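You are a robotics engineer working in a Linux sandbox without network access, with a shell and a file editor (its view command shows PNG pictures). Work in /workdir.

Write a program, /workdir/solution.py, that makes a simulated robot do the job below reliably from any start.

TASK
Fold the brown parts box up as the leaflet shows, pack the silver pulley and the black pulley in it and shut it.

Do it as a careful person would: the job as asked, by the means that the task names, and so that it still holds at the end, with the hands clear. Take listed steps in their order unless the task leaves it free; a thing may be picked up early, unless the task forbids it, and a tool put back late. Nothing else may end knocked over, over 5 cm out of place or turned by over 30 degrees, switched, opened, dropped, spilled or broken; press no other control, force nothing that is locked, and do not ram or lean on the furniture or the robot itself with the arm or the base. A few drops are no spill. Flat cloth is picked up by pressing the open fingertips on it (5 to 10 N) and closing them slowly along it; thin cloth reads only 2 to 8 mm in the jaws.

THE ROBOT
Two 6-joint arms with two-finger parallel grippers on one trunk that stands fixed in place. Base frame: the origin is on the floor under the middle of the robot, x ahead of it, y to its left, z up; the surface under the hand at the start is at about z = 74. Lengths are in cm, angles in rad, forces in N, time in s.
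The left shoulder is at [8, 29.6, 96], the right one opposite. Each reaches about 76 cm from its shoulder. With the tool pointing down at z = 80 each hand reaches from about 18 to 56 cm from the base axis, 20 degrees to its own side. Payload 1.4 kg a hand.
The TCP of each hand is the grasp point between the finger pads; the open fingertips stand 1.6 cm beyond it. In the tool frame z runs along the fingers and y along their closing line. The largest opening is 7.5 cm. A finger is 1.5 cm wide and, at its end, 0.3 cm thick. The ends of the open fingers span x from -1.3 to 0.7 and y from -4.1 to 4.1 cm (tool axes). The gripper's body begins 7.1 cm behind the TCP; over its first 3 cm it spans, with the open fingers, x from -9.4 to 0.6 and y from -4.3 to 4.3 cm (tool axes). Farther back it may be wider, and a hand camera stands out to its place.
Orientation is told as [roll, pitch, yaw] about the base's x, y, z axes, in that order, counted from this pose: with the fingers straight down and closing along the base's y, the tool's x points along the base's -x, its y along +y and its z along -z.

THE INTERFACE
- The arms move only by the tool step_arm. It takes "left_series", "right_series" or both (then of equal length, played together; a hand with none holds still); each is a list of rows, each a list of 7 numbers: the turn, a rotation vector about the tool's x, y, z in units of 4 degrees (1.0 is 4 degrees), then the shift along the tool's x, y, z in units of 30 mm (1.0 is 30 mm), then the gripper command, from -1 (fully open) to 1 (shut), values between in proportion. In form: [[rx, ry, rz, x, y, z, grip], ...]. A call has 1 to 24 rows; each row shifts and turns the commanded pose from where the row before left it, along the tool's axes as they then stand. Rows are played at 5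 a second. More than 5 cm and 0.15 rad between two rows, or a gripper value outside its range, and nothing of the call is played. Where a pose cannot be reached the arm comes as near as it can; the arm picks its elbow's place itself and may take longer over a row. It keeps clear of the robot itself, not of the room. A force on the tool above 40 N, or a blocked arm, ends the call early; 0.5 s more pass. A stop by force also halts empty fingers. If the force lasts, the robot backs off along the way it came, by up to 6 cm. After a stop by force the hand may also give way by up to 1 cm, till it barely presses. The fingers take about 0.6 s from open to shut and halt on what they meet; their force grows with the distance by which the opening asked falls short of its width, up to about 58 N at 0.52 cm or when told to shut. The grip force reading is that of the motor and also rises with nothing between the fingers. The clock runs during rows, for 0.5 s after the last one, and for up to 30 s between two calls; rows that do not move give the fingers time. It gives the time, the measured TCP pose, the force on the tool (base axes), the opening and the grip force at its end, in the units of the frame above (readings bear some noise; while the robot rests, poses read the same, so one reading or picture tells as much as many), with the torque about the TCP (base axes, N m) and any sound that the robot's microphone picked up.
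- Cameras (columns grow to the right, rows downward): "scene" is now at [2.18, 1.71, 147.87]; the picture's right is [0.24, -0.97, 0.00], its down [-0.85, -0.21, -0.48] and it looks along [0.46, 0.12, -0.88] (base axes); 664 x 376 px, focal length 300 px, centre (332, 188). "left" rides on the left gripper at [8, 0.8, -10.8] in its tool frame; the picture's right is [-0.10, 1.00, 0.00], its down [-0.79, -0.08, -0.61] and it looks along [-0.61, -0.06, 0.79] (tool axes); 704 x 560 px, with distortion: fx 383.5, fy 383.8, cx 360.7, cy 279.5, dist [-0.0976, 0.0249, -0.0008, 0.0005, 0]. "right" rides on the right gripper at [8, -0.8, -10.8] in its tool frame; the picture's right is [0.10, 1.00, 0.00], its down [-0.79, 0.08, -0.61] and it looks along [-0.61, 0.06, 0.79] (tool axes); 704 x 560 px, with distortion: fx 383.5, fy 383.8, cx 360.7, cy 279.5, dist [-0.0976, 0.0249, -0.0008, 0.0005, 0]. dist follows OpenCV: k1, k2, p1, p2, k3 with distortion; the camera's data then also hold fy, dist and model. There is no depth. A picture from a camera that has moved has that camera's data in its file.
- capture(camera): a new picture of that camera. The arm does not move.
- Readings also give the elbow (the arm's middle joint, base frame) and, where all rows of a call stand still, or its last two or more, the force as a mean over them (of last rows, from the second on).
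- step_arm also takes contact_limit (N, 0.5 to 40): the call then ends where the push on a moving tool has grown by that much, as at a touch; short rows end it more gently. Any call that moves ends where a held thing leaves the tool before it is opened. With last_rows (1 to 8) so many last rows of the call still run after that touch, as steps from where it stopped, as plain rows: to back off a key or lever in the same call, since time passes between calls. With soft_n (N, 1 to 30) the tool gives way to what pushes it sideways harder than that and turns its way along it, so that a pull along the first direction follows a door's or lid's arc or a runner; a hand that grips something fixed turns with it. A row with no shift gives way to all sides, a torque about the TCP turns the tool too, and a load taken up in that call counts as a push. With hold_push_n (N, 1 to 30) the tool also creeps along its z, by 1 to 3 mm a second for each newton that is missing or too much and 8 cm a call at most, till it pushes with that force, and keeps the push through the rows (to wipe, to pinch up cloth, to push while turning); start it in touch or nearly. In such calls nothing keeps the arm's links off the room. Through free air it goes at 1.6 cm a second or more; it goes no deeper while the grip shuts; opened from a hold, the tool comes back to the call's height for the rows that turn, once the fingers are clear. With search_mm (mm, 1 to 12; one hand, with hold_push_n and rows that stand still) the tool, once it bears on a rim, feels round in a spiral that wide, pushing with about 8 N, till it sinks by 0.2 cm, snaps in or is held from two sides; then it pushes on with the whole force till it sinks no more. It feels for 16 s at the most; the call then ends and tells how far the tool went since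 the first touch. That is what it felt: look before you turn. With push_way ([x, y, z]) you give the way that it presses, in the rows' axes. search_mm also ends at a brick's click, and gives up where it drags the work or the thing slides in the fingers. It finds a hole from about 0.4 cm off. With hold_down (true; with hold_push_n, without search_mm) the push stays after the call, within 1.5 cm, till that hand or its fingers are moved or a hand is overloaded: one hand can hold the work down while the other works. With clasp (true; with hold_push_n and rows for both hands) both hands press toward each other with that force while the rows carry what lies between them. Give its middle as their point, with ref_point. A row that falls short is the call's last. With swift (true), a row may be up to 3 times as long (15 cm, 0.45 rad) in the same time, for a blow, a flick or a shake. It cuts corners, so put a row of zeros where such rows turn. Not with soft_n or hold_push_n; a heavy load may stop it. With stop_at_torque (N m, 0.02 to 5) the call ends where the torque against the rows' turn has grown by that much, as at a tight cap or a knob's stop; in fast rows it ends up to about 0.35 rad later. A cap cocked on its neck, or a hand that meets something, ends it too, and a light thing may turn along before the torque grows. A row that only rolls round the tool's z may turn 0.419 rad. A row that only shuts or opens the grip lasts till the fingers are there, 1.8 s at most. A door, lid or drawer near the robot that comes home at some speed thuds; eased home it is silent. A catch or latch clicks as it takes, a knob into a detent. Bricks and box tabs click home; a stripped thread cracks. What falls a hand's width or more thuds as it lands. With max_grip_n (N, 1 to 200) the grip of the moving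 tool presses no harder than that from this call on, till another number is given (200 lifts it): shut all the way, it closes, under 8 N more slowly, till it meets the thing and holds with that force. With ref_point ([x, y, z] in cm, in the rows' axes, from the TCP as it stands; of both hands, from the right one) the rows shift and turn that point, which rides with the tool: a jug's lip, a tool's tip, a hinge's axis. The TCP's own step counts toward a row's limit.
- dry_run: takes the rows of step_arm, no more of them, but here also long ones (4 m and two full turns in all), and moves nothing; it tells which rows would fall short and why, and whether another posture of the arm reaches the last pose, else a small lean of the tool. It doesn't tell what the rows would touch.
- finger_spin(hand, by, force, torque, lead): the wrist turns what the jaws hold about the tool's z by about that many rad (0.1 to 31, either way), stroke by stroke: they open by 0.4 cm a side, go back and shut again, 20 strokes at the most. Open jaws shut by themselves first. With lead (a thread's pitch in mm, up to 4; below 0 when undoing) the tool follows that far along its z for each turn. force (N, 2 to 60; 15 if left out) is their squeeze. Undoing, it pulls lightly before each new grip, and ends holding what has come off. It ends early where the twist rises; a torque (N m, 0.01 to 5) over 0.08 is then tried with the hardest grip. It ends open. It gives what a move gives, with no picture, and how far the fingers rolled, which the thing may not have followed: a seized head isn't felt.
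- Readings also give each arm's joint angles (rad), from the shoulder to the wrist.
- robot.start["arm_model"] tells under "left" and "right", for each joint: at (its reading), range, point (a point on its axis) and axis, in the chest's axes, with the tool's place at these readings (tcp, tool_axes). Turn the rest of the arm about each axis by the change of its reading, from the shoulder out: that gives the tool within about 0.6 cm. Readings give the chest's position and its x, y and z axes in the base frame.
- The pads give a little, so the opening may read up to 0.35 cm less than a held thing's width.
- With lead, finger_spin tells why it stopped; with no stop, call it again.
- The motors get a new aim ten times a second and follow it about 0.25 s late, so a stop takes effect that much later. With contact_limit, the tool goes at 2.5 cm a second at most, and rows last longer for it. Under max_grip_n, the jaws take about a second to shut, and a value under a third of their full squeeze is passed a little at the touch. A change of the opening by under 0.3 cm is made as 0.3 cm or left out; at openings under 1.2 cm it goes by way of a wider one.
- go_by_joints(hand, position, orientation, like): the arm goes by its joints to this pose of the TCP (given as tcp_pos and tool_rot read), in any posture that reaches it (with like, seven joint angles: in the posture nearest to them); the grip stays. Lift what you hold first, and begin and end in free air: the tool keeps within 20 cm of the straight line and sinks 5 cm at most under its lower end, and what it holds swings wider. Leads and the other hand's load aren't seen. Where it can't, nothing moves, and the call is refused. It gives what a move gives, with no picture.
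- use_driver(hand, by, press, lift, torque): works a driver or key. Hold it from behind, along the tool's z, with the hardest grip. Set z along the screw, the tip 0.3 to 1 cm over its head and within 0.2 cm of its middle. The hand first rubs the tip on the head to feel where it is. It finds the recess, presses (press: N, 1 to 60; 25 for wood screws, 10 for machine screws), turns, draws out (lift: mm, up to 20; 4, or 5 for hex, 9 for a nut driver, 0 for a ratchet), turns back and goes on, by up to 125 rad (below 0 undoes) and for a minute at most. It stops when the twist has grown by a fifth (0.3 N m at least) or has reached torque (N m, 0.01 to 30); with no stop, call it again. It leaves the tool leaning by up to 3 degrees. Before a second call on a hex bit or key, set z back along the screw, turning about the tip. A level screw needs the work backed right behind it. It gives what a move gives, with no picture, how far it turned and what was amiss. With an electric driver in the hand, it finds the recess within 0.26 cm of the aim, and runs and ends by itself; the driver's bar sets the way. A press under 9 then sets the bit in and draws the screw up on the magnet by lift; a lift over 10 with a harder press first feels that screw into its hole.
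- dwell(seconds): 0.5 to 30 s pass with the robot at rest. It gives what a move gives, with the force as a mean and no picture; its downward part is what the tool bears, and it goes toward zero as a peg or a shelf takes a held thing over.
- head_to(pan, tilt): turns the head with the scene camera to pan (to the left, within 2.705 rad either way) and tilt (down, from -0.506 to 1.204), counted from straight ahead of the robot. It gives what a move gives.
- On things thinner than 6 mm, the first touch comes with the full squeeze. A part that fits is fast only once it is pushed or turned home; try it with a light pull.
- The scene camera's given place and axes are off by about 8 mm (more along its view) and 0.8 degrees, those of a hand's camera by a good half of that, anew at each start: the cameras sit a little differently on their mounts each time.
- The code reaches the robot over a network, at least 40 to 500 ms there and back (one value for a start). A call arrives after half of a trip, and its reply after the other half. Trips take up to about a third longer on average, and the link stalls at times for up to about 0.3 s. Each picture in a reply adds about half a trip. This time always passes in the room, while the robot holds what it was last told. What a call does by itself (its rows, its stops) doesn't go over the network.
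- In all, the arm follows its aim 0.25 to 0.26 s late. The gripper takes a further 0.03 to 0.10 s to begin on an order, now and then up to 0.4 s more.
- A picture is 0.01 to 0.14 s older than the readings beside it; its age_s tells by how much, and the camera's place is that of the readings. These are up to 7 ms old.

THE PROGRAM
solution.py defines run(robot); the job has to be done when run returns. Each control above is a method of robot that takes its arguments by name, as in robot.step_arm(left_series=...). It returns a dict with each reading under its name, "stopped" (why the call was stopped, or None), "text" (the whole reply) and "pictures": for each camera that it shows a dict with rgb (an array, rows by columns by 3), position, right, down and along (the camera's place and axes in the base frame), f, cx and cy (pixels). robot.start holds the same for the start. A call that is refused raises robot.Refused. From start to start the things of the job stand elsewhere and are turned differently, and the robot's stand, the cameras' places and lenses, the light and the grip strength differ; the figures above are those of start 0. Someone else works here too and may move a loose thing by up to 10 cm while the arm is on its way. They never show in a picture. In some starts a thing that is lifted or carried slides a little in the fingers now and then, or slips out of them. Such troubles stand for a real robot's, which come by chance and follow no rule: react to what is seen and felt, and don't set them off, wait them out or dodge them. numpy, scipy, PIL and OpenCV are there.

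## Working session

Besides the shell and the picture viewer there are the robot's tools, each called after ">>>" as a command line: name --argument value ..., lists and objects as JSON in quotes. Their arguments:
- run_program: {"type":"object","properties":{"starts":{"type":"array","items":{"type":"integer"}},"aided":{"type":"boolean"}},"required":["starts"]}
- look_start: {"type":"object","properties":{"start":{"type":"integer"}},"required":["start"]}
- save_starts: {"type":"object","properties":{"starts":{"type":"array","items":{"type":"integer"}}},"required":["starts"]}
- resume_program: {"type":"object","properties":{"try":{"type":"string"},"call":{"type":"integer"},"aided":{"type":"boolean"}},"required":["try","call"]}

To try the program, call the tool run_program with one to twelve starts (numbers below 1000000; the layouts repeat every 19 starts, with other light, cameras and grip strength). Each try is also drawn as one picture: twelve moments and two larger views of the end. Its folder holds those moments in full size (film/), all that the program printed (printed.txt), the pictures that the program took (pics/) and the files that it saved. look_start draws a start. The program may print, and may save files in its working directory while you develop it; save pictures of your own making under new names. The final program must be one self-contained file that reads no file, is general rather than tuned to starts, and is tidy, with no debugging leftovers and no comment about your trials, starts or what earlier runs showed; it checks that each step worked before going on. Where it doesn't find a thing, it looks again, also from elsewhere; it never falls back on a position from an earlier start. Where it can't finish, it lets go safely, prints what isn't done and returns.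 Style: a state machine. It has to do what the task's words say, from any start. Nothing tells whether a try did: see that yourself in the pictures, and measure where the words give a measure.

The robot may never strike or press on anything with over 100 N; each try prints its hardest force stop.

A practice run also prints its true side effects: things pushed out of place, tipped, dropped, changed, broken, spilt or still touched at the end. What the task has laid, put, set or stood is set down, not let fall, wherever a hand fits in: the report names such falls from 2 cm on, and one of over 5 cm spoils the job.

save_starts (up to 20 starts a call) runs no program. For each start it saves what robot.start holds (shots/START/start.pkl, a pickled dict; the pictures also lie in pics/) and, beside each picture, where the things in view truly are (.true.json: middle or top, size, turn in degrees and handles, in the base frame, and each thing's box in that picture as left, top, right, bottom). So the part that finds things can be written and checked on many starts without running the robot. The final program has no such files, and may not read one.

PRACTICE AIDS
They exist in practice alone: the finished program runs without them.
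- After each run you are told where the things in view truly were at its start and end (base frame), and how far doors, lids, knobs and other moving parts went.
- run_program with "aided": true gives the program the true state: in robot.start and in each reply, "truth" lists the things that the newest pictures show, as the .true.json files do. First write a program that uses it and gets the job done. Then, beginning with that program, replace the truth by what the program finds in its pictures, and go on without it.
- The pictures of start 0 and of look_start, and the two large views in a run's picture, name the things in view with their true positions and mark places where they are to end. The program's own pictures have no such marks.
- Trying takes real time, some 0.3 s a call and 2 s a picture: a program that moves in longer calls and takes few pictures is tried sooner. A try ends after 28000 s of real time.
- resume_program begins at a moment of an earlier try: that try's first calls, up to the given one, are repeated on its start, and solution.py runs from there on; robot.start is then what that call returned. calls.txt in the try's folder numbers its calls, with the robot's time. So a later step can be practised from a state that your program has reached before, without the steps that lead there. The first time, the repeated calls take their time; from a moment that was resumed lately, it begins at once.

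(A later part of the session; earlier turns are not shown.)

>>> run_program --starts '[20,54,47,37]' --aided true

```text
start 20: the program ran to its end; ended at 1013 s after 374 calls; force stops 0; side effects: none; picture: runs/209_start20/film.png
truly, at the start (base frame, cm): brown parts box middle [31.8, 11.0, 74.1], turned 36.0 degrees; silver pulley middle [39.4, -11.3, 75.3], turned 12.0 degrees; brown parts box inside top [31.7, 11.2, 74.3], turned 36.0 degrees; black pulley middle [25.5, -6.8, 75.3], turned -107.0 degrees; brown parts box left front ear middle [28.8, -3.8, 74.1], turned to 0.0 degrees (shut 90.0, open 0.0); brown parts box back wall middle [25.8, 19.3, 74.1], turned to -0.0 degrees (shut 90.0, open 0.0); brown parts box inner wall middle [40.4, -0.8, 74.1], turned to 0.0 degrees (shut 90.0, open 0.0); brown parts box wall top middle [39.0, 1.0, 74.1], turned to -0.0 degrees (shut 90.0, open 0.0); brown parts box front wall middle [37.7, 2.8, 74.1], turned to -0.0 degrees (shut 90.0, open 0.0); brown parts box right back ear middle [34.9, 25.7, 74.1], turned to 0.0 degrees (shut 90.0, open 0.0); brown parts box right side middle [40.8, 17.5, 74.1], turned to 0.0 degrees (shut 90.0, open 0.0); brown parts box left back ear middle [16.9, 12.7, 74.1], turned to 0.0 degrees (shut 90.0, open 0.0); brown parts box left side middle [22.8, 4.5, 74.1], turned to 0.0 degrees (shut 90.0, open 0.0); brown parts box lid middle [20.2, 27.0, 74.1], turned to -0.0 degrees (shut 90.0, open 0.0); brown parts box right lid wing middle [28.3, 33.2, 74.1], turned to 0.0 degrees (shut 90.0, open 0.0); brown parts box right front ear middle [46.8, 9.2, 74.1], turned to 0.0 degrees (shut 90.0, open 0.0)
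truly, at the end (base frame, cm): brown parts box middle [35.7, 9.3, 74.2], turned 0.0 degrees; silver pulley middle [29.3, -24.6, 75.3], turned 12.0 degrees; brown parts box inside top [35.7, 9.5, 74.3], turned 0.0 degrees; black pulley middle [41.0, -24.8, 75.3], turned -106.0 degrees; brown parts box lid flap middle [35.7, 38.2, 74.2], turned to 0.1 degrees (shut 90.0, open 0.0); brown parts box left lid wing middle [25.5, 29.3, 74.2], turned to 0.1 degrees (shut 90.0, open 0.0); brown parts box lid middle [35.7, 29.1, 74.2], turned to -0.0 degrees (shut 90.0, open 0.0); brown parts box right lid wing middle [45.9, 29.3, 74.2], turned to 0.1 degrees (shut 90.0, open 0.0); brown parts box left back ear middle [24.6, 19.4, 74.2], turned to 0.1 degrees (shut 90.0, open 0.0); brown parts box back wall middle [35.7, 19.5, 74.2], turned to 0.0 degrees (shut 90.0, open 0.0); brown parts box right back ear middle [45.4, 19.3, 76.1], turned to -13.1 degrees (shut 90.0, open 0.0); brown parts box left side middle [24.6, 9.3, 74.2], turned to 0.0 degrees (shut 90.0, open 0.0); leaflet middle [61.4, 19.2, 87.3], turned -91.0 degrees; brown parts box right side middle [45.0, 9.3, 76.1], turned to 87.8 degrees (shut 90.0, open 0.0)
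truly, parts that move: brown parts box left front ear turns from 90 (shut) to 0 (open) degrees: 0 at the start, 0 to 0.1 on the way, 0.1 at the end; brown parts box back wall turns from 90 (shut) to 0 (open) degrees: -0 at the start, -0 to 0.2 on the way, 0 at the end; brown parts box inner wall turns from 90 (shut) to 0 (open) degrees: 0 at the start, 0 to 0 on the way, -0 at the end; brown parts box wall top turns from 90 (shut) to 0 (open) degrees: -0 at the start, -0 to -0 on the way, -0 at the end; brown parts box front wall turns from 90 (shut) to 0 (open) degrees: -0 at the start, -0 to 0.1 on the way, 0 at the end; brown parts box right back ear turns from 90 (shut) to 0 (open) degrees: 0 at the start, -27.8 to 1.2 on the way, -13.1 at the end; brown parts box right side turns from 90 (shut) to 0 (open) degrees: 0 at the start, 0 to 147.9 on the way, 87.8 at the end; brown parts box left back ear turns from 90 (shut) to 0 (open) degrees: 0 at the start, 0 to 0.1 on the way, 0.1 at the end

start 54: the program ran to its end; ended at 2730 s after 1096 calls; force stops 0; side effects: none; picture: runs/209_start54/film.png
truly, at the start (base frame, cm): brown parts box middle [35.3, 11.9, 74.1], turned 6.0 degrees; silver pulley middle [28.3, -24.5, 75.3], turned 57.0 degrees; brown parts box inside top [35.3, 12.1, 74.3], turned 6.0 degrees; black pulley middle [30.3, -12.4, 75.3], turned -161.0 degrees; brown parts box inner wall middle [36.8, -2.7, 74.1], turned to 0.0 degrees (shut 90.0, open 0.0); brown parts box left side middle [24.2, 10.8, 74.1], turned to 0.0 degrees (shut 90.0, open 0.0); brown parts box back wall middle [34.3, 22.0, 74.1], turned to -0.0 degrees (shut 90.0, open 0.0); brown parts box wall top middle [36.6, -0.5, 74.1], turned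 to 0.0 degrees (shut 90.0, open 0.0); brown parts box left front ear middle [25.3, 0.6, 74.1], turned to 0.0 degrees (shut 90.0, open 0.0); brown parts box left back ear middle [23.3, 20.8, 74.1], turned to 0.0 degrees (shut 90.0, open 0.0); brown parts box front wall middle [36.3, 1.8, 74.1], turned to -0.0 degrees (shut 90.0, open 0.0); brown parts box right side middle [46.4, 13.0, 74.1], turned to 0.0 degrees (shut 90.0, open 0.0); brown parts box right back ear middle [45.3, 23.0, 74.1], turned to 0.0 degrees (shut 90.0, open 0.0); brown parts box lid middle [33.3, 31.5, 74.1], turned to 0.0 degrees (shut 90.0, open 0.0); brown parts box right front ear middle [47.4, 2.8, 74.1], turned to 0.0 degrees (shut 90.0, open 0.0); brown parts box left lid wing middle [23.2, 30.7, 74.1], turned to 0.0 degrees (shut 90.0, open 0.0)
truly, at the end (base frame, cm): brown parts box middle [37.6, 7.5, 74.2], turned 2.0 degrees; silver pulley middle [28.3, -24.5, 75.3], turned 57.0 degrees; brown parts box inside top [37.6, 7.7, 74.3], turned 2.0 degrees; black pulley middle [37.2, -30.0, 75.3], turned -161.0 degrees; brown parts box lid flap middle [36.5, 35.6, 75.5], turned to 61.5 degrees (shut 90.0, open 0.0); brown parts box left lid wing middle [26.7, 27.1, 74.2], turned to 0.2 degrees (shut 90.0, open 0.0); brown parts box lid middle [36.9, 27.2, 74.1], turned to 0.0 degrees (shut 90.0, open 0.0); brown parts box right lid wing middle [47.0, 27.9, 74.2], turned to 0.1 degrees (shut 90.0, open 0.0); brown parts box left back ear middle [30.4, 15.2, 76.1], turned to 86.1 degrees (shut 90.0, open 0.0); brown parts box back wall middle [37.2, 17.6, 74.2], turned to -0.0 degrees (shut 90.0, open 0.0); brown parts box right back ear middle [44.2, 15.6, 76.0], turned to 88.2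 degrees (shut 90.0, open 0.0); brown parts box left side middle [28.4, 7.1, 76.1], turned to 88.3 degrees (shut 90.0, open 0.0); brown parts box right side middle [46.7, 7.9, 76.1], turned to 91.7 degrees (shut 90.0, open 0.0)
truly, parts that move: brown parts box inner wall turns from 90 (shut) to 0 (open) degrees: 0 at the start, -0.1 to 110.5 on the way, 97.3 at the end; brown parts box left side turns from 90 (shut) to 0 (open) degrees: 0 at the start, 0 to 135.3 on the way, 88.3 at the end; brown parts box back wall turns from 90 (shut) to 0 (open) degrees: -0 at the start, -0.8 to 4.7 on the way, -0 at the end; brown parts box wall top turns from 90 (shut) to 0 (open) degrees: 0 at the start, -0.3 to 127.9 on the way, 81.5 at the end; brown parts box left front ear turns from 90 (shut) to 0 (open) degrees: 0 at the start, -2 to 148.9 on the way, 89.5 at the end; brown parts box left back ear turns from 90 (shut) to 0 (open) degrees: 0 at the start, -2 to 146 on the way, 86.1 at the end; brown parts box front wall turns from 90 (shut) to 0 (open) degrees: -0 at the start, -0.2 to 91.5 on the way, 89.3 at the end; brown parts box right side turns from 90 (shut) to 0 (open) degrees: 0 at the start, 0 to 161.1 on the way, 91.7 at the end

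start 47: the program ran to its end; ended at 2760 s after 1063 calls; force stops 0; side effects: none; picture: runs/209_start47/film.png
truly, at the start (base frame, cm): brown parts box middle [41.4, 28.2, 74.1], turned -21.0 degrees; silver pulley middle [54.1, -6.5, 75.3], turned -109.0 degrees; brown parts box inside top [41.4, 28.4, 74.3], turned -21.0 degrees; black pulley middle [30.1, -6.8, 75.3], turned 94.0 degrees; brown parts box left back ear middle [34.6, 41.5, 74.1], turned to 0.0 degrees (shut 90.0, open 0.0); brown parts box left side middle [31.0, 32.1, 74.1], turned to 0.0 degrees (shut 90.0, open 0.0); brown parts box back wall middle [44.9, 37.7, 74.1], turned to -0.0 degrees (shut 90.0, open 0.0); brown parts box left lid wing middle [38.9, 50.5, 74.1], turned to 0.0 degrees (shut 90.0, open 0.0); brown parts box left front ear middle [27.4, 22.5, 74.1], turned to 0.0 degrees (shut 90.0, open 0.0); brown parts box lid middle [48.3, 46.7, 74.1], turned to 0.0 degrees (shut 90.0, open 0.0); brown parts box front wall middle [37.8, 18.7, 74.1], turned to -0.0 degrees (shut 90.0, open 0.0); brown parts box wall top middle [37.0, 16.6, 74.1], turned to 0.0 degrees (shut 90.0, open 0.0); brown parts box right back ear middle [55.3, 33.7, 74.1], turned to 0.0 degrees (shut 90.0, open 0.0); brown parts box right side middle [51.8, 24.3, 74.1], turned to 0.0 degrees (shut 90.0, open 0.0); brown parts box inner wall middle [36.2, 14.5, 74.1], turned to 0.0 degrees (shut 90.0, open 0.0); brown parts box right lid wing middle [57.9, 43.3, 74.1], turned to 0.0 degrees (shut 90.0, open 0.0)
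truly, at the end (base frame, cm): brown parts box middle [38.1, 1.4, 74.1], turned -2.0 degrees; brown parts box inside top [38.1, 1.6, 74.3], turned -2.0 degrees; black pulley middle [34.6, 2.4, 75.6], turned 139.0 degrees; brown parts box left back ear middle [31.4, 9.5, 76.1], turned to 89.3 degrees (shut 90.0, open 0.0); brown parts box back wall middle [38.4, 9.7, 76.1], turned to 87.0 degrees (shut 90.0, open 0.0); brown parts box wall top middle [37.9, -6.5, 78.1], turned to 83.0 degrees (shut 90.0, open 0.0); brown parts box inner wall middle [37.9, -6.1, 76.2], turned to 95.9 degrees (shut 90.0, open 0.0)
truly, parts that move: brown parts box left back ear turns from 90 (shut) to 0 (open) degrees: 0 at the start, -16.7 to 143.5 on the way, 89.3 at the end; brown parts box left side turns from 90 (shut) to 0 (open) degrees: 0 at the start, 0 to 143.4 on the way, 89.6 at the end; brown parts box back wall turns from 90 (shut) to 0 (open) degrees: -0 at the start, -0.8 to 90.7 on the way, 87 at the end; brown parts box left lid wing turns from 90 (shut) to 0 (open) degrees: 0 at the start, 0 to 160.5 on the way, 95 at the end; brown parts box left front ear turns from 90 (shut) to 0 (open) degrees: 0 at the start, -16.2 to 147.8 on the way, 89.5 at the end; brown parts box lid turns from 90 (shut) to 0 (open) degrees: 0 at the start, -4.9 to 95.5 on the way, 95.5 at the end; brown parts box front wall turns from 90 (shut) to 0 (open) degrees: -0 at the start, -0.1 to 90.9 on the way, 89.3 at the end; brown parts box wall top turns from 90 (shut) to 0 (open) degrees: 0 at the start, 0 to 123.7 on the way, 83 at the end

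start 37: the program ran to its end; ended at 3370 s after 1234 calls; force stops 1, the hardest at 40 N; side effects: none; picture: runs/209_start37/film.png
truly, at the start (base frame, cm): brown parts box middle [50.8, 7.2, 74.1], turned 24.0 degrees; silver pulley middle [54.7, -22.9, 75.3], turned 33.0 degrees; brown parts box inside top [50.7, 7.3, 74.3], turned 24.0 degrees; black pulley middle [34.8, -15.9, 75.3], turned 140.0 degrees; brown parts box left back ear middle [36.6, 11.8, 74.1], turned to 0.0 degrees (shut 90.0, open 0.0); brown parts box left lid wing middle [33.3, 21.2, 74.1], turned to 0.0 degrees (shut 90.0, open 0.0); brown parts box left side middle [40.7, 2.6, 74.1], turned to 0.0 degrees (shut 90.0, open 0.0); brown parts box back wall middle [46.6, 16.4, 74.1], turned to -0.0 degrees (shut 90.0, open 0.0); brown parts box lid middle [42.7, 25.2, 74.1], turned to 0.0 degrees (shut 90.0, open 0.0); brown parts box lid flap middle [38.9, 33.5, 74.1], turned to 0.0 degrees (shut 90.0, open 0.0); brown parts box left front ear middle [44.9, -6.7, 74.1], turned to 0.0 degrees (shut 90.0, open 0.0); brown parts box right lid wing middle [51.9, 29.6, 74.1], turned to 0.0 degrees (shut 90.0, open 0.0); brown parts box right back ear middle [56.8, 20.9, 74.1], turned to 0.0 degrees (shut 90.0, open 0.0); brown parts box front wall middle [55.0, -2.1, 74.1], turned to -0.0 degrees (shut 90.0, open 0.0); brown parts box wall top middle [55.9, -4.1, 74.1], turned to 0.0 degrees (shut 90.0, open 0.0); brown parts box right side middle [60.9, 11.7, 74.1], turned to 0.0 degrees (shut 90.0, open 0.0)
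truly, at the end (base frame, cm): brown parts box middle [41.6, 1.2, 74.1], turned 7.0 degrees; brown parts box left back ear middle [33.8, 8.2, 76.1], turned to 89.1 degrees (shut 90.0, open 0.0); brown parts box left front ear middle [35.8, -7.4, 76.1], turned to 89.5 degrees (shut 90.0, open 0.0); brown parts box back wall middle [40.6, 9.4, 76.1], turned to 85.5 degrees (shut 90.0, open 0.0); brown parts box lid flap middle [42.4, -5.8, 79.5], turned to 84.9 degrees (shut 90.0, open 0.0); brown parts box wall top middle [42.5, -6.6, 78.1], turned to 87.0 degrees (shut 90.0, open 0.0)
truly, parts that move: brown parts box left back ear turns from 90 (shut) to 0 (open) degrees: 0 at the start, -12.9 to 144.2 on the way, 89.1 at the end; brown parts box left lid wing turns from 90 (shut) to 0 (open) degrees: 0 at the start, 0 to 154.1 on the way, 90.8 at the end; brown parts box left side turns from 90 (shut) to 0 (open) degrees: 0 at the start, 0 to 142 on the way, 88.6 at the end; brown parts box back wall turns from 90 (shut) to 0 (open) degrees: -0 at the start, -1 to 90.6 on the way, 85.5 at the end; brown parts box lid turns from 90 (shut) to 0 (open) degrees: 0 at the start, -0.3 to 83.4 on the way, 83.3 at the end; brown parts box lid flap turns from 90 (shut) to 0 (open) degrees: 0 at the start, 0 to 89.7 on the way, 84.9 at the end; brown parts box left front ear turns from 90 (shut) to 0 (open) degrees: 0 at the start, -12.6 to 146.7 on the way, 89.5 at the end; brown parts box right lid wing turns from 90 (shut) to 0 (open) degrees: 0 at the start, 0 to 162.7 on the way, 96.5 at the end
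```

```bash
cd /workdir; for d in runs/209_*; do echo "== $d"; grep -v "^ *[0-9]* *\(pry\|catch\)" $d/log.txt | grep "MARK.*\(>\|setback\)\|^[a-z].*: \|NOTE\|relocate" | grep -v "left the tool" | cut -c1-190; done
```

```text
== runs/209_start20
MARK 6 > learn the hands t=11  B(31.8,11.0,74.1,36.0,0)
MARK 52 > clear the pulleys away t=145  B(31.8,11.0,74.1,36.0,0)
MARK 91 > centre the blank t=224  B(31.8,11.0,74.1,36.0,0)
MARK 202 > raise the sides t=535  B(37.3,9.2,74.2,4.0,0)
289 relocate the left side 0.07 (array([37.5,  8. ]), 0.0) 0.21 
   NOTE 314 left hand out of reach, approached as far as the arm can: row 3 (row 3: the arm would meet the robot's body; short by 0.4 cm and 0.0 rad) (array([ 0.95,  0.52,  2.13,  0.42,  1.5
raise the sides: the move was cut short (out of reach)
MARK 314 setback t=873 RS=88 RFE=-13 RBE=-13 B(35.9,9.2,74.1,0.0,0)
   NOTE 315 stopped in row 6 (left hand): the arm was blocked (hand on something outside); the commanded pose is now the measured one (array([ 0.95,  0.52,  2.12,  0.43,  1.56, -0.63]), arra
   NOTE 333 stopped in row 3 (left hand): the arm was blocked (hand on something outside); the commanded pose is now the measured one (array([ 0.94,  0.54,  2.09,  0.5 ,  1.54, -0.65]), arra
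raise the sides: the move was cut short (stopped in row 3 (left hand): the arm was blocked (hand on something outside); the commanded pose is now the measured one)
MARK 333 setback t=915 RS=88 RFE=-13 RBE=-13 B(35.6,9.2,74.1,0.0,0)
   NOTE 352 stopped in row 3 (left hand): the arm was blocked (hand on something outside); the commanded pose is now the measured one (array([ 0.94,  0.53,  2.09,  0.51,  1.53, -0.65]), arra
raise the sides: the move was cut short (stopped in row 3 (left hand): the arm was blocked (hand on something outside); the commanded pose is now the measured one)
MARK 352 setback t=959 RS=88 RFE=-13 RBE=-13 B(35.5,9.2,74.2,0.0,0)
   NOTE 371 stopped in row 3 (left hand): the arm was blocked (hand on something outside); the commanded pose is now the measured one (array([ 0.94,  0.53,  2.1 ,  0.49,  1.53, -0.66]), arra
raise the sides: the move was cut short (stopped in row 3 (left hand): the arm was blocked (hand on something outside); the commanded pose is now the measured one)
MARK 371 setback t=1004 RS=88 RFE=-13 RBE=-13 B(35.4,9.3,74.1,0.0,0)
not done: raise the sides, fold the ears, bend the hem, close the front, fold the flap and wings, raise the back wall, pack the pulleys, shut the lid
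== runs/209_start37
MARK 6 > learn the hands t=10  B(50.8,7.2,74.1,24.0,0)
MARK 48 > clear the pulleys away t=127  B(50.8,7.2,74.1,24.0,0)
MARK 88 > centre the blank t=206  B(50.8,7.2,74.1,24.0,0)
MARK 172 > raise the sides t=434  B(43.1,7.5,74.2,4.0,0)
172 relocate the right side 0.06 (array([41.5,  8. ]), 0.0) 0.13 
214 relocate the right side 0.06 (array([41.5,  8. ]), 0.0) 0.13 
300 relocate the left side 0.05 None 0.09 
329 relocate the left side 0.05 None 0.09 
342 relocate the left side 0.05 None 0.09 
356 relocate the left side 0.05 (array([41.,  2.]), -8.0) 0.11 
394 relocate the left side 0.07 (array([41.,  2.]), -8.0) 0.13 
MARK 410 > fold the ears t=1151 LS=85 RS=88 RFE=-12 RBE=-13 B(42.0,1.6,74.2,-7.0,0)
433 relocate the right back ear -0.01 (array([41.5,  8. ]), 0.0) 0.1 
   NOTE 518 stopped in row 5 (left hand): the force on the tool passed its limit at 40 N (the readings are from after the stop); the commanded pose is now the measured one
fold the ears: the move was cut short (stopped in row 5 (left hand): the force on the tool passed its limit at 40 N (the readings are from after the stop); the commanded pose is now the meas
MARK 518 setback t=1448 LS=76 RS=88 RFE=90 LBE=86 RBE=90 B(41.7,6.8,74.2,-1.0,0)
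558 relocate the left front ear -0.0 (array([44.,  8.]), 0.0) 0.09 
MARK 595 > bend the hem t=1656 LS=85 LFE=87 RFE=90 LBE=86 RBE=73 B(44.9,7.1,74.2,1.0,0)
595 relocate the wall top 0.05 (array([41.5,  8. ]), 0.0) 0.14 
683 relocate the wall top 0.09 None 0.13 
709 relocate the wall top 0.07 (array([41.,  8.]), -8.0) 0.21 
MARK 809 > close the front t=2232 LS=85 RS=88 LFE=87 RFE=89 LBE=85 RBE=74 WT=78 B(42.2,7.7,74.2,-4.0,0)
   NOTE 874 heard: click, click
MARK 880 > fold the flap and wings t=2405 LS=88 RS=89 LFE=90 RFE=90 LBE=85 RBE=74 FW=89 WT=82 IW=96 B(42.1,8.6,74.2,-5.0,0)
922 relocate the left wing -0.21 (array([44.,  2.]), 8.0) 0.11 
MARK 1104 > raise the back wall t=3052 LS=88 RS=88 RBE=74 FW=89 WT=83 IW=96 LW=92 RW=98 FL=52 B(44.1,1.8,74.2,9.0,0)
MARK 1151 > pack the pulleys t=3193 LFE=90 LBE=86 RBE=86 WT=83 BW=22 LID=11 LW=92 RW=98 FL=52 B(41.5,2.0,74.1,4.0,0)
MARK 1196 > shut the lid t=3283 LFE=90 LBE=86 WT=83 BW=22 LID=11 LW=92 RW=98 FL=52 B(41.5,2.0,74.1,4.0,0)
MARK 1234 > None t=3370 LFE=90 LBE=89 WT=87 BW=86 FL=85 B(41.6,1.2,74.1,7.0,0)
== runs/209_start47
MARK 6 > learn the hands t=6  B(41.4,28.2,74.1,-21.0,0)
MARK 49 > clear the pulleys away t=122  B(41.4,28.2,74.1,-21.0,0)
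MARK 90 > centre the blank t=196  B(41.4,28.2,74.1,-21.0,0)
MARK 156 > raise the sides t=361  B(39.6,7.7,74.2,-3.0,0)
   NOTE 174 stopped in row 4 (left hand): the arm was blocked (hand on something outside); the commanded pose is now the measured one (array([0.31, 1.45, 0.34, 1.47, 1.59, 1.75]), array([0.3
raise the sides: the move was cut short (stopped in row 4 (left hand): the arm was blocked (hand on something outside); the commanded pose is now the measured one)
MARK 174 setback t=402  B(41.8,7.7,74.1,-4.0,0)
   NOTE 175 stopped in row 11 (left hand): the arm was blocked; the commanded pose is now the measured one (array([0.34, 0.99, 0.93, 1.22, 1.6 , 1.78]), array([0.33, 1.07, 0.86, 1.33, 1.59, 
185 relocate the right side 0.05 (array([40.,  8.]), 0.0) 0.13 
263 relocate the left side 0.05 (array([38.,  8.]), 8.0) 0.16 
MARK 366 > fold the ears t=975 LS=86 RS=96 LFE=-5 RFE=-43 LBE=-5 RBE=-43 B(38.1,7.2,74.2,4.0,0)
416 relocate the left back ear -0.0 (array([41.,  8.]), -8.0) 0.2 
470 relocate the left front ear 0.01 (array([44.,  8.]), 0.0) 0.09 
MARK 522 > bend the hem t=1364 LS=86 LFE=88 RFE=90 LBE=86 RBE=89 B(42.7,7.0,74.2,-2.0,0)
522 relocate the wall top 0.08 (array([40.,  8.]), 0.0) 0.14 
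MARK 645 > close the front t=1735 LS=86 RS=92 LFE=88 RFE=88 LBE=85 RBE=88 FW=10 WT=73 B(40.2,7.5,74.2,-1.0,0)
   NOTE 708 heard: click, click
MARK 714 > fold the flap and wings t=1896 LS=89 RS=92 LFE=90 RFE=90 LBE=85 RBE=88 FW=89 WT=83 IW=96 B(40.2,8.1,74.1,-1.0,0)
756 relocate the left wing 0.03 (array([40.,  8.]), 0.0) 0.13 
808 relocate the left wing 0.08 (array([40.,  8.]), 0.0) 0.14 
MARK 933 > raise the back wall t=2470 LS=89 RS=92 LBE=85 RBE=88 WT=83 IW=96 LW=96 RW=97 FL=56 B(39.7,7.1,74.2,2.0,0)
942 relocate the lid -0.03 (array([38.,  2.]), 0.0) 0.08 
MARK 970 > pack the pulleys t=2581 LBE=86 FW=89 WT=83 IW=96 BW=31 LW=96 RW=97 FL=55 B(38.1,1.4,74.1,-2.0,0)
pack the pulleys: the pulley has moved
MARK 999 setback t=2633 LS=89 RS=92 RFE=90 LBE=86 RBE=89 WT=83 IW=96 BW=31 LW=96 RW=97 FL=55 B(38.1,1.4,74.1,-2.0,0)
MARK 1025 > shut the lid t=2679 LBE=86 WT=83 IW=96 BW=31 LW=96 RW=97 FL=55 B(38.1,1.4,74.1,-2.0,0)
MARK 1063 > None t=2759 LBE=89 WT=83 IW=96 BW=87 B(38.1,1.4,74.1,-2.0,0)
== runs/209_start54
MARK 6 > learn the hands t=10  B(35.3,11.9,74.1,6.0,0)
MARK 48 > clear the pulleys away t=115  B(35.3,11.9,74.1,6.0,0)
MARK 69 > centre the blank t=151  B(35.3,11.9,74.1,6.0,0)
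MARK 127 > raise the sides t=291  B(36.5,7.8,74.2,2.0,0)
219 relocate the right side 0.09 (array([36.,  8.]), 0.0) 0.18 
283 relocate the left side -inf (array([37.,  8.]), 0.0) 0.14 
   NOTE 319 right hand out of reach, approached as far as the arm can: row 9 (row 9: the arm would meet the robot's body; short by 0.3 cm and 0.017 rad) (array([ 1.05,  0.65,  1.88,  0.41,  
raise the sides: the move was cut short (out of reach)
MARK 319 setback t=765 RS=95 RFE=-40 RBE=-40 B(37.2,6.9,74.1,2.0,0)
   NOTE 340 stopped in row 3 (right hand): the arm was blocked (hand on something outside); the commanded pose is now the measured one (array([ 1.01,  0.63,  1.9 ,  0.41,  1.4 , -0.59]), arr
raise the sides: the move was cut short (stopped in row 3 (right hand): the arm was blocked (hand on something outside); the commanded pose is now the measured one)
MARK 340 setback t=814 RS=95 RFE=-40 RBE=-40 B(36.3,5.7,74.1,2.0,0)
406 relocate the left side 0.08 (array([36.,  8.]), 0.0) 0.12 
MARK 481 > fold the ears t=1218 LS=79 RS=95 RFE=-39 RBE=-40 B(37.6,6.7,74.2,4.0,0)
481 relocate the right front ear -0.08 (array([34.5,  8. ]), -8.0) 0.14 
543 relocate the right back ear -0.03 (array([35.5,  8. ]), 8.0) 0.09 
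610 relocate the left back ear -0.63 (array([39., 14.]), 0.0) -0.01 
655 relocate the left front ear -0.12 (array([36.5,  2. ]), 16.0) 0.11 
MARK 696 > bend the hem t=1773 LS=80 RS=92 LFE=89 RFE=92 LBE=87 RBE=89 B(37.9,1.6,74.2,14.0,0)
MARK 769 > close the front t=1977 LS=79 RS=92 LFE=88 RFE=92 LBE=86 RBE=89 WT=76 IW=6 B(37.8,1.6,74.2,13.0,0)
close the front: the inner wall does not come up to the ears
MARK 862 setback t=2192 LS=88 RS=92 LFE=89 RFE=90 RBE=88 FW=88 WT=70 IW=91 B(35.3,8.1,74.1,13.0,0)
   NOTE 895 heard: click, click
MARK 901 > fold the flap and wings t=2270 LS=88 RS=92 LFE=90 LBE=86 RBE=88 FW=89 WT=81 IW=98 B(35.2,8.1,74.1,13.0,0)
901 relocate the flap 0.08 (array([36.,  8.]), 0.0) 0.21 
982 relocate the left wing -inf (array([37.5,  8. ]), 0.0) 0.21 
   NOTE 1007 left hand out of reach, approached as far as the arm can: row 2 (row 2: the arm would meet the robot's body; short by 0.6 cm and 0.0 rad) (array([ 0.43,  0.23,  2.6 ,  0.21,  1.
fold the flap and wings: the move was cut short (out of reach)
MARK 1007 setback t=2541 LS=88 RS=92 LBE=86 RBE=88 FW=89 WT=82 IW=97 FL=62 B(37.2,6.9,74.2,2.0,0)
1021 relocate the left wing -inf (array([37.5,  8. ]), 0.0) 0.21 
   NOTE 1046 stopped in row 3 (left hand): the arm was blocked (hand on something outside); the commanded pose is now the measured one (array([ 0.41,  0.24,  2.58,  0.22,  1.53, -1.19]), arr
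fold the flap and wings: the move was cut short (stopped in row 3 (left hand): the arm was blocked (hand on something outside); the commanded pose is now the measured one)
MARK 1046 setback t=2628 LS=88 RS=92 LBE=86 RBE=88 FW=89 WT=82 IW=97 FL=62 B(37.7,7.2,74.2,2.0,0)
   NOTE 1069 stopped in row 3 (left hand): the arm was blocked (hand on something outside); the commanded pose is now the measured one (array([ 0.4 ,  0.25,  2.55,  0.25,  1.51, -1.2 ]), arr
fold the flap and wings: the move was cut short (stopped in row 3 (left hand): the arm was blocked (hand on something outside); the commanded pose is now the measured one)
MARK 1069 setback t=2674 LS=88 RS=92 LBE=86 RBE=88 FW=89 WT=82 IW=97 FL=62 B(37.7,7.3,74.2,2.0,0)
   NOTE 1092 stopped in row 3 (left hand): the arm was blocked (hand on something outside); the commanded pose is now the measured one (array([ 0.4 ,  0.24,  2.56,  0.25,  1.51, -1.2 ]), arr
fold the flap and wings: the move was cut short (stopped in row 3 (left hand): the arm was blocked (hand on something outside); the commanded pose is now the measured one)
MARK 1092 setback t=2719 LS=88 RS=92 LBE=86 RBE=88 FW=89 WT=82 IW=97 FL=62 B(37.5,7.4,74.2,2.0,0)
not done: fold the flap and wings, raise the back wall, pack the pulleys, shut the lid
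```

```bash
cd /workdir; tail -24 runs/209_start37/log.txt | cut -c1-170; echo; tail -24 runs/209_start47/log.txt | cut -c1-170; python3 - <<'E'
from PIL import Image
a=Image.open('/workdir/runs/209_start37/film.png');b=Image.open('/workdir/runs/209_start47/film.png')
W=Image.new('RGB',(1280,800)); W.paste(a.crop((0,600,640,1000)),(0,0)); W.paste(b.crop((0,600,640,1000)),(640,0))
W.paste(Image.open('/workdir/runs/209_start20/film.png').crop((0,600,640,1000)),(0,400)); W.paste(Image.open('/workdir/runs/209_start54/film.png').crop((0,600,640,1000)),(640,400)); W.save('/tmp/v.png')
E
```

```text
1180 ring [ 33.3 -26.2] 
1183 gripped 5.3 42.1 
1183 put 0.21 [ 3.1 -1.   0.9] 
1196 pulleys [array([44.5,  1.5]), array([36.5,  3. ])] 
MARK 1196 > shut the lid t=3283 LFE=90 LBE=86 WT=83 BW=22 LID=11 LW=92 RW=98 FL=52 B(41.5,2.0,74.1,4.0,0)
1196 worth the lid 0.1 
1196 close Pusher(hand='left', yaw=0, slant=55, x=6, crease=np.float64(6.982069440102627)) Guide(hand='right', yaw=0, pitch=-20, x=-3) 
1200 held LS=88 RS=88 LBE=86 RBE=86 FW=89 WT=83 IW=96 BW=33 LID=14 LW=92 RW=98 FL=52 B(41.5,2.0,74.1,4.0,0)
1201 held LS=88 RS=88 LBE=86 RBE=86 FW=89 WT=83 IW=96 BW=46 LID=19 LW=92 RW=98 FL=52 B(41.5,2.0,74.1,4.0,0)
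1202 held LS=88 RS=88 LBE=86 RBE=86 FW=89 WT=83 IW=96 BW=59 LID=25 LW=92 RW=98 FL=52 B(41.5,2.0,74.1,4.0,0)
1203 held LS=88 RS=88 LBE=88 RBE=88 FW=89 WT=83 IW=96 BW=75 LID=27 LW=92 RW=98 FL=52 B(41.5,2.0,74.1,4.0,0)
1204 held LS=88 RS=88 LBE=89 RBE=89 FW=89 WT=83 IW=96 BW=88 LID=27 LW=92 RW=98 FL=52 B(41.5,2.0,74.1,4.0,0)
1205 held LS=88 RS=88 LBE=90 RBE=90 FW=89 WT=83 IW=96 BW=91 LID=39 LW=92 RW=98 FL=52 B(41.5,2.0,74.1,4.0,0)
1206 held LS=88 RS=88 LBE=90 RBE=90 FW=89 WT=83 IW=96 BW=91 LID=56 LW=92 RW=98 FL=52 B(41.5,2.0,74.1,4.0,0)
MARK 1207 hover t=3308 RS=88 LFE=90 LBE=90 RBE=90 FW=89 WT=83 IW=96 BW=91 LID=56 LW=92 RW=98 FL=52 B(41.5,2.0,74.1,4.0,0)
MARK 1211 backed t=3315 LS=88 LFE=90 LBE=90 RBE=90 FW=89 WT=83 IW=96 BW=91 LID=63 LW=92 RW=98 FL=52 B(41.5,2.0,74.1,4.0,0)
1216 held LS=88 LFE=90 LBE=89 RBE=89 FW=89 WT=83 IW=96 BW=84 LID=76 LW=92 RW=98 FL=82 B(41.5,2.0,74.1,4.0,0)
MARK 1222 tucked t=3330 LS=88 LFE=90 LBE=89 RBE=89 FW=90 WT=85 IW=94 BW=86 LID=83 LW=91 RW=96 FL=87 B(41.5,2.0,74.1,4.0,0)
1223 held LS=89 LFE=90 LBE=89 RBE=89 FW=89 WT=87 IW=92 BW=86 LID=83 LW=91 RW=96 FL=87 B(41.5,2.0,74.1,4.0,0)
MARK 1230 pressed t=3358 LS=89 RS=89 LFE=90 LBE=89 FW=89 WT=87 IW=92 BW=86 LID=83 LW=91 RW=96 FL=85 B(41.6,1.9,74.1,4.0,0)
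   LAG 1232 left 0.050 [-1. -1. -2.] [0. 0. 0.]
  see 1234 None [-0.51  0.47  0.  ] 388/0.79 BW=84 LID=87
MARK 1234 > None t=3370 LFE=90 LBE=89 WT=87 BW=86 FL=85 B(41.6,1.2,74.1,7.0,0)
the pulleys are packed and the box is shut

1009 ring [ 22.5  -30.45] 
1012 gripped 5.3 42.3 
1012 put 0.18 [ 3.05 -0.85  0.96] 
1025 pulleys [array([42. ,  0.5]), array([34.5,  3. ])] 
MARK 1025 > shut the lid t=2679 LBE=86 WT=83 IW=96 BW=31 LW=96 RW=97 FL=55 B(38.1,1.4,74.1,-2.0,0)
1025 worth the lid -0.02 
1025 close Pusher(hand='left', yaw=0, slant=55, x=6, crease=np.float64(0.3835326688415144)) Guide(hand='right', yaw=0, pitch=-20, x=-3) 
   LAG 1026 left 0.046 [-7. -3.  1.] [0. 0. 0.]
1029 held LS=89 RS=92 RFE=90 LBE=86 RBE=89 WT=83 BW=42 LID=2 LW=96 RW=97 FL=55 B(38.1,1.4,74.1,-2.0,0)
1030 held LS=89 RS=92 RFE=90 LBE=86 RBE=89 WT=83 BW=57 LID=5 LW=96 RW=97 FL=55 B(38.1,1.4,74.1,-2.0,0)
1031 held LS=89 RS=92 RFE=90 LBE=88 RBE=89 WT=83 IW=96 BW=73 LID=8 LW=96 RW=97 FL=55 B(38.1,1.4,74.1,-2.0,0)
1032 held LS=89 RS=92 RFE=90 LBE=90 RBE=90 WT=83 IW=96 BW=90 LID=8 LW=96 RW=97 FL=55 B(38.1,1.4,74.1,-2.0,0)
1033 held LS=89 RS=92 RFE=90 LBE=90 RBE=90 WT=83 IW=96 BW=91 LID=23 LW=96 RW=97 FL=55 B(38.1,1.4,74.1,-2.0,0)
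1034 held LS=89 RS=92 RFE=90 LBE=90 RBE=90 WT=83 IW=96 BW=91 LID=39 LW=96 RW=97 FL=55 B(38.1,1.4,74.1,-2.0,0)
1035 held LS=89 RS=92 RFE=90 LBE=90 RBE=90 WT=83 IW=96 BW=91 LID=56 LW=96 RW=97 FL=55 B(38.1,1.4,74.1,-2.0,0)
MARK 1036 hover t=2702 LS=89 RS=92 RFE=90 LBE=90 RBE=90 WT=83 IW=96 BW=91 LID=56 LW=96 RW=97 FL=55 B(38.1,1.4,74.1,-2.0,0)
MARK 1040 backed t=2708 LS=89 RS=92 RFE=90 LBE=90 RBE=90 WT=83 IW=96 BW=91 LID=63 LW=96 RW=97 FL=55 B(38.1,1.4,74.1,-2.0,0)
1045 held LS=89 RS=92 RFE=90 LBE=89 RBE=89 WT=83 IW=96 BW=84 LID=75 LW=96 RW=97 FL=93 B(38.1,1.4,74.1,-2.0,0)
MARK 1051 tucked t=2721 LS=89 RS=92 RFE=90 LBE=89 RBE=89 WT=83 IW=96 BW=86 LID=87 LW=95 RW=96 FL=102 B(38.1,1.4,74.1,-2.0,0)
1052 held LS=89 RS=92 RFE=90 LBE=89 RBE=89 WT=83 IW=96 BW=86 LID=87 LW=95 RW=96 FL=89 B(38.1,1.4,74.1,-2.0,0)
MARK 1059 pressed t=2748 LS=90 RS=92 RFE=90 LBE=89 RBE=89 WT=83 IW=96 BW=87 LID=96 LW=95 RW=96 FL=84 B(38.1,1.4,74.1,-2.0,0)
  see 1063 None [0.08 0.81 0.  ] 379/0.87 BW=89 LID=92
MARK 1063 > None t=2759 LBE=89 WT=83 IW=96 BW=87 B(38.1,1.4,74.1,-2.0,0)
the pulleys are packed and the box is shut
```

View /tmp/v.png

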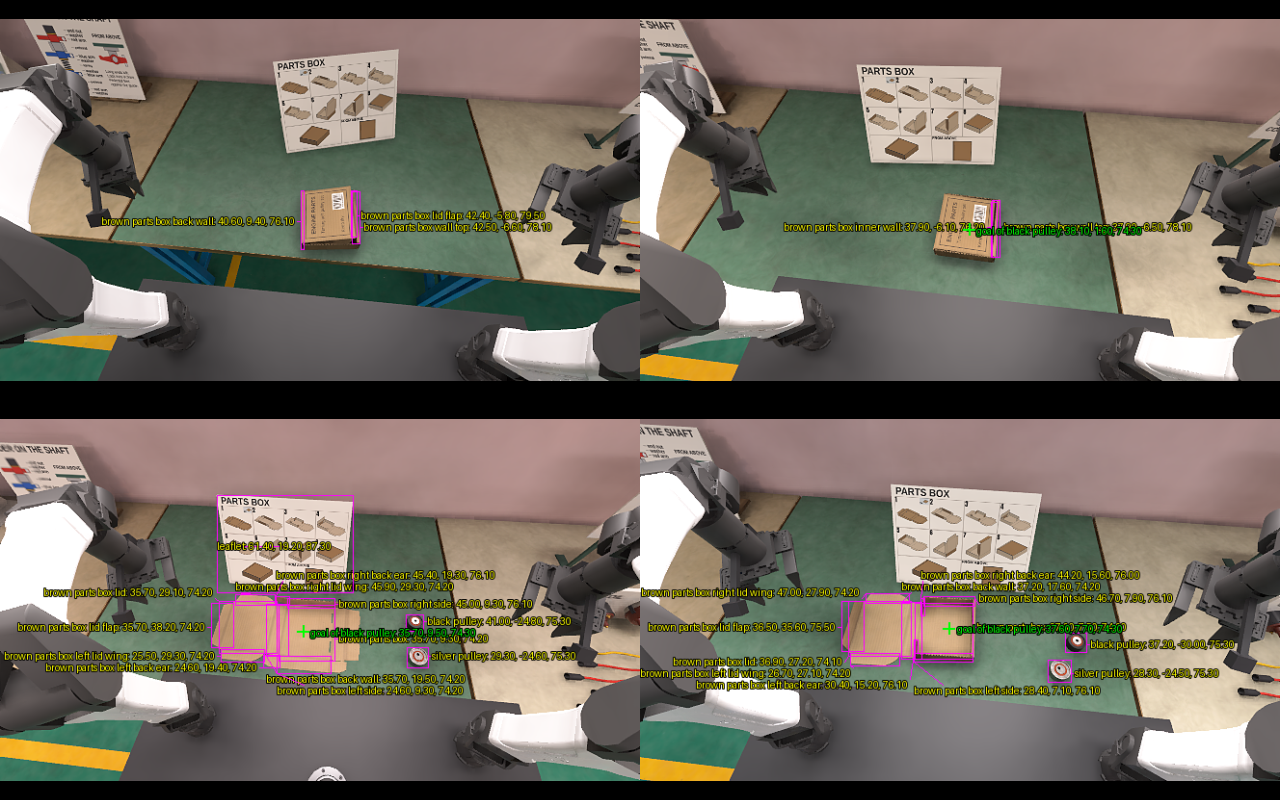

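```bash
cd /workdir; grep -n "^289 relocate" -A22 runs/209_start20/log.txt | cut -c1-420; echo; grep -n "^982 relocate" -A14 runs/209_start54/log.txt | cut -c1-420; grep -n "NOTE 1046" -B4 runs/209_start54/log.txt | cut -c1-420; grep -n "NOTE 319\|NOTE 340" -B5 runs/209_start54/log.txt | cut -c1-420;  grep -n "NOTE 174" -B5 -A3 runs/209_start47/log.txt | cut -c1-420
```

```text
110:289 relocate the left side 0.07 (array([37.5,  8. ]), 0.0) 0.21 
111-289 drag 1 True 0.22 {'right': array([ 0. , -3. ,  0.3]), 'left': array([ 0. , 20. ,  0.3])} 
112-MARK 303 dragged t=848 RS=88 RBE=-13 B(36.5,9.3,74.2,1.0,0)
113-303 worth the left side 0.22 
114-303 pinch left side left [-9.15 -2.    0.3 ] -3.0 
115-   NOTE 314 left hand out of reach, approached as far as the arm can: row 3 (row 3: the arm would meet the robot's body; short by 0.4 cm and 0.0 rad) (array([ 0.95,  0.52,  2.13,  0.42,  1.55, -0.63]), array([ 0.96,  0.61,  2.19,  0.43,  1.44, -0.61]), array([ -0.04,  -0.51, -27.  ]))
116-raise the sides: the move was cut short (out of reach)
117-MARK 314 setback t=873 RS=88 RFE=-13 RBE=-13 B(35.9,9.2,74.1,0.0,0)
118-   NOTE 315 stopped in row 6 (left hand): the arm was blocked (hand on something outside); the commanded pose is now the measured one (array([ 0.95,  0.52,  2.12,  0.43,  1.56, -0.63]), array([ 0.94,  0.33,  2.07,  0.68,  1.55, -0.65]), array([0., 0., 0.]))
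119-   LAG 315 left 0.201 [ 2. -0.  2.] [0. 0. 0.]
120-318 worth the left side 0.22 
121-  see 321 left [ 0.61 -1.49 -0.03] 275/0.74 221/0.82 LS=-2 LFE=1 LBE=11 BAD LBE 11 true 0
122-321 worth the right side 0.22 
123-  see 324 left [ 0.86 -1.25  0.04] 239/0.82 408/0.55 RS=86 RFE=-8 RBE=1 BAD RBE 1 true -13
124-324 worth the left side 0.22 
125-324 pinch left side left [-9.15 -2.    0.3 ] -3.0 
126-  see 327 left [ 0.58 -1.56 -0.06] 225/0.78 193/0.87 BAD RBE 1 true -13
127-   NOTE 333 stopped in row 3 (left hand): the arm was blocked (hand on something outside); the commanded pose is now the measured one (array([ 0.94,  0.54,  2.09,  0.5 ,  1.54, -0.65]), array([ 0.94,  0.63,  2.14,  0.44,  1.46, -0.65]), array([ -0.11,  -0.41, -24.  ]))
128-   LAG 333 left 0.080 [ 1. -1.  2.] [ -0.  -0. -24.]
129-raise the sides: the move was cut short (stopped in row 3 (left hand): the arm was blocked (hand on something outside); the commanded pose is now the measured one)
130-MARK 333 setback t=915 RS=88 RFE=-13 RBE=-13 B(35.6,9.2,74.1,0.0,0)
131-  see 337 None [ 0.66 -1.18  0.  ] 518/0.76 BAD RBE 1 true -13
132-337 worth the left side 0.22 

409:982 relocate the left wing -inf (array([37.5,  8. ]), 0.0) 0.21 
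410-982 drag 1 True 0.22 {'right': array([-3. , -2. ,  0.3]), 'left': array([ 0. , 20. ,  0.3])} 
411-MARK 996 dragged t=2519 LS=88 RS=92 LBE=86 RBE=88 FL=62 B(37.7,6.9,74.2,2.0,0)
412-996 worth the left wing 0.15 
413-996 pinch left wing left [-8.68 18.3   0.3 ] -3.0 
414-   NOTE 1007 left hand out of reach, approached as far as the arm can: row 2 (row 2: the arm would meet the robot's body; short by 0.6 cm and 0.0 rad) (array([ 0.43,  0.23,  2.6 ,  0.21,  1.5 , -1.16]), array([ 0.43,  0.3 ,  2.65,  0.27,  1.45, -1.15]), array([  0.01,   0.07, -24.  ]))
415-fold the flap and wings: the move was cut short (out of reach)
416-MARK 1007 setback t=2541 LS=88 RS=92 LBE=86 RBE=88 FW=89 WT=82 IW=97 FL=62 B(37.2,6.9,74.2,2.0,0)
417-   LAG 1008 left 0.083 [-1. -0. -2.] [0. 0. 0.]
418-1011 worth the flap 0.22 
419-  see 1014 left [-0.61  1.23 -0.43] 268/0.34 601/0.63 FL=60
420-1014 worth the left wing 0.22 
421-  see 1017 left [-0.75  1.37 -0.16] 183/0.61 505/0.68 LW=-0
422-1017 worth the right wing 0.22 
423-  see 1021 left [-0.77  1.02 -0.28] 341/0.50 638/0.64 RW=2
425-1021 drag 1 True 0.22 {'right': array([-3. , -2. ,  0.3]), 'left': array([ 0. , 20. ,  0.3])} 
426-MARK 1036 dragged t=2609 LS=88 RS=92 LBE=86 RBE=88 FL=62 B(38.0,7.2,74.2,2.0,0)
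427-1036 worth the left wing 0.19 
428-1036 pinch left wing left [-8.68 18.3   0.3 ] -3.0 
429:   NOTE 1046 stopped in row 3 (left hand): the arm was blocked (hand on something outside); the commanded pose is now the measured one (array([ 0.41,  0.24,  2.58,  0.22,  1.53, -1.19]), array([ 0.4 ,  0.32,  2.63,  0.28,  1.44, -1.17]), array([  0.02,   0.1 , -24.  ]))
136-311 pry 11 0.84 19.7 28.5 LS=9 RS=95 RFE=-40 RBE=-40 B(37.1,6.9,74.1,2.0,0) 
137-313 pry 14 0.81 14.5 29.5 LS=11 RS=95 RFE=-40 RBE=-40 B(37.2,6.9,74.1,2.0,0) 
138-314 pry 17.5 0.78 13.0 28.2 LS=15 RS=95 RFE=-40 RBE=-40 B(37.2,6.9,74.1,2.0,0) 
139-315 pry 21 0.14 0.0 28.6 RS=95 RFE=-40 RBE=-40 B(37.2,6.9,74.1,2.0,0) 
140-315 held left side 0.9 -2.8 17.5 RS=95 RFE=-40 RBE=-40 B(37.2,6.9,74.1,2.0,0)
141:   NOTE 319 right hand out of reach, approached as far as the arm can: row 9 (row 9: the arm would meet the robot's body; short by 0.3 cm and 0.017 rad) (array([ 1.05,  0.65,  1.88,  0.41,  1.43, -0.53]), array([ 1.06,  0.76,  1.94,  0.5 ,  1.38, -0.51]), array([ -0.04,   0.19, -24.  ]))
--
146-  see 327 left [-0.54  0.64  0.18] 280/0.72 202/0.87 LS=-1 LFE=1 LBE=13 BAD LBE 13 true 0
147-327 worth the right side 0.22 
148-  see 330 left [-0.5   0.91  0.04] 219/0.80 435/0.55 RS=97 RFE=-39 RBE=-39
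149-330 worth the left side 0.13 
150-330 pinch left side right [-9.15 -4.    0.3 ] -12.0 
151:   NOTE 340 stopped in row 3 (right hand): the arm was blocked (hand on something outside); the commanded pose is now the measured one (array([ 1.01,  0.63,  1.9 ,  0.41,  1.4 , -0.59]), array([ 1.01,  0.75,  1.99,  0.45,  1.39, -0.57]), array([  0.03,   0.19, -24.  ]))
66-   LAG 171 left 0.046 [-3.  1. 20.] [ -5.   0. -29.]
67-171 catch -10.8 6.15 5.81 0.1 
68-   LAG 172 left 0.065 [-1.  1. 22.] [ -0.  -0. -29.]
69-172 catch -10.0 6.15 5.53 4.5 
70-173 catch -9.2 6.15 5.44 3.6 
71:   NOTE 174 stopped in row 4 (left hand): the arm was blocked (hand on something outside); the commanded pose is now the measured one (array([0.31, 1.45, 0.34, 1.47, 1.59, 1.75]), array([0.33, 1.66, 0.32, 1.51, 1.69, 1.76]), array([ -5.06,   0.31, -28.99]))
72-   LAG 174 left 0.202 [ 3. -1. -1.] [ -5.   0. -29.]
73-raise the sides: the move was cut short (stopped in row 4 (left hand): the arm was blocked (hand on something outside); the commanded pose is now the measured one)
74-MARK 174 setback t=402  B(41.8,7.7,74.1,-4.0,0)
```

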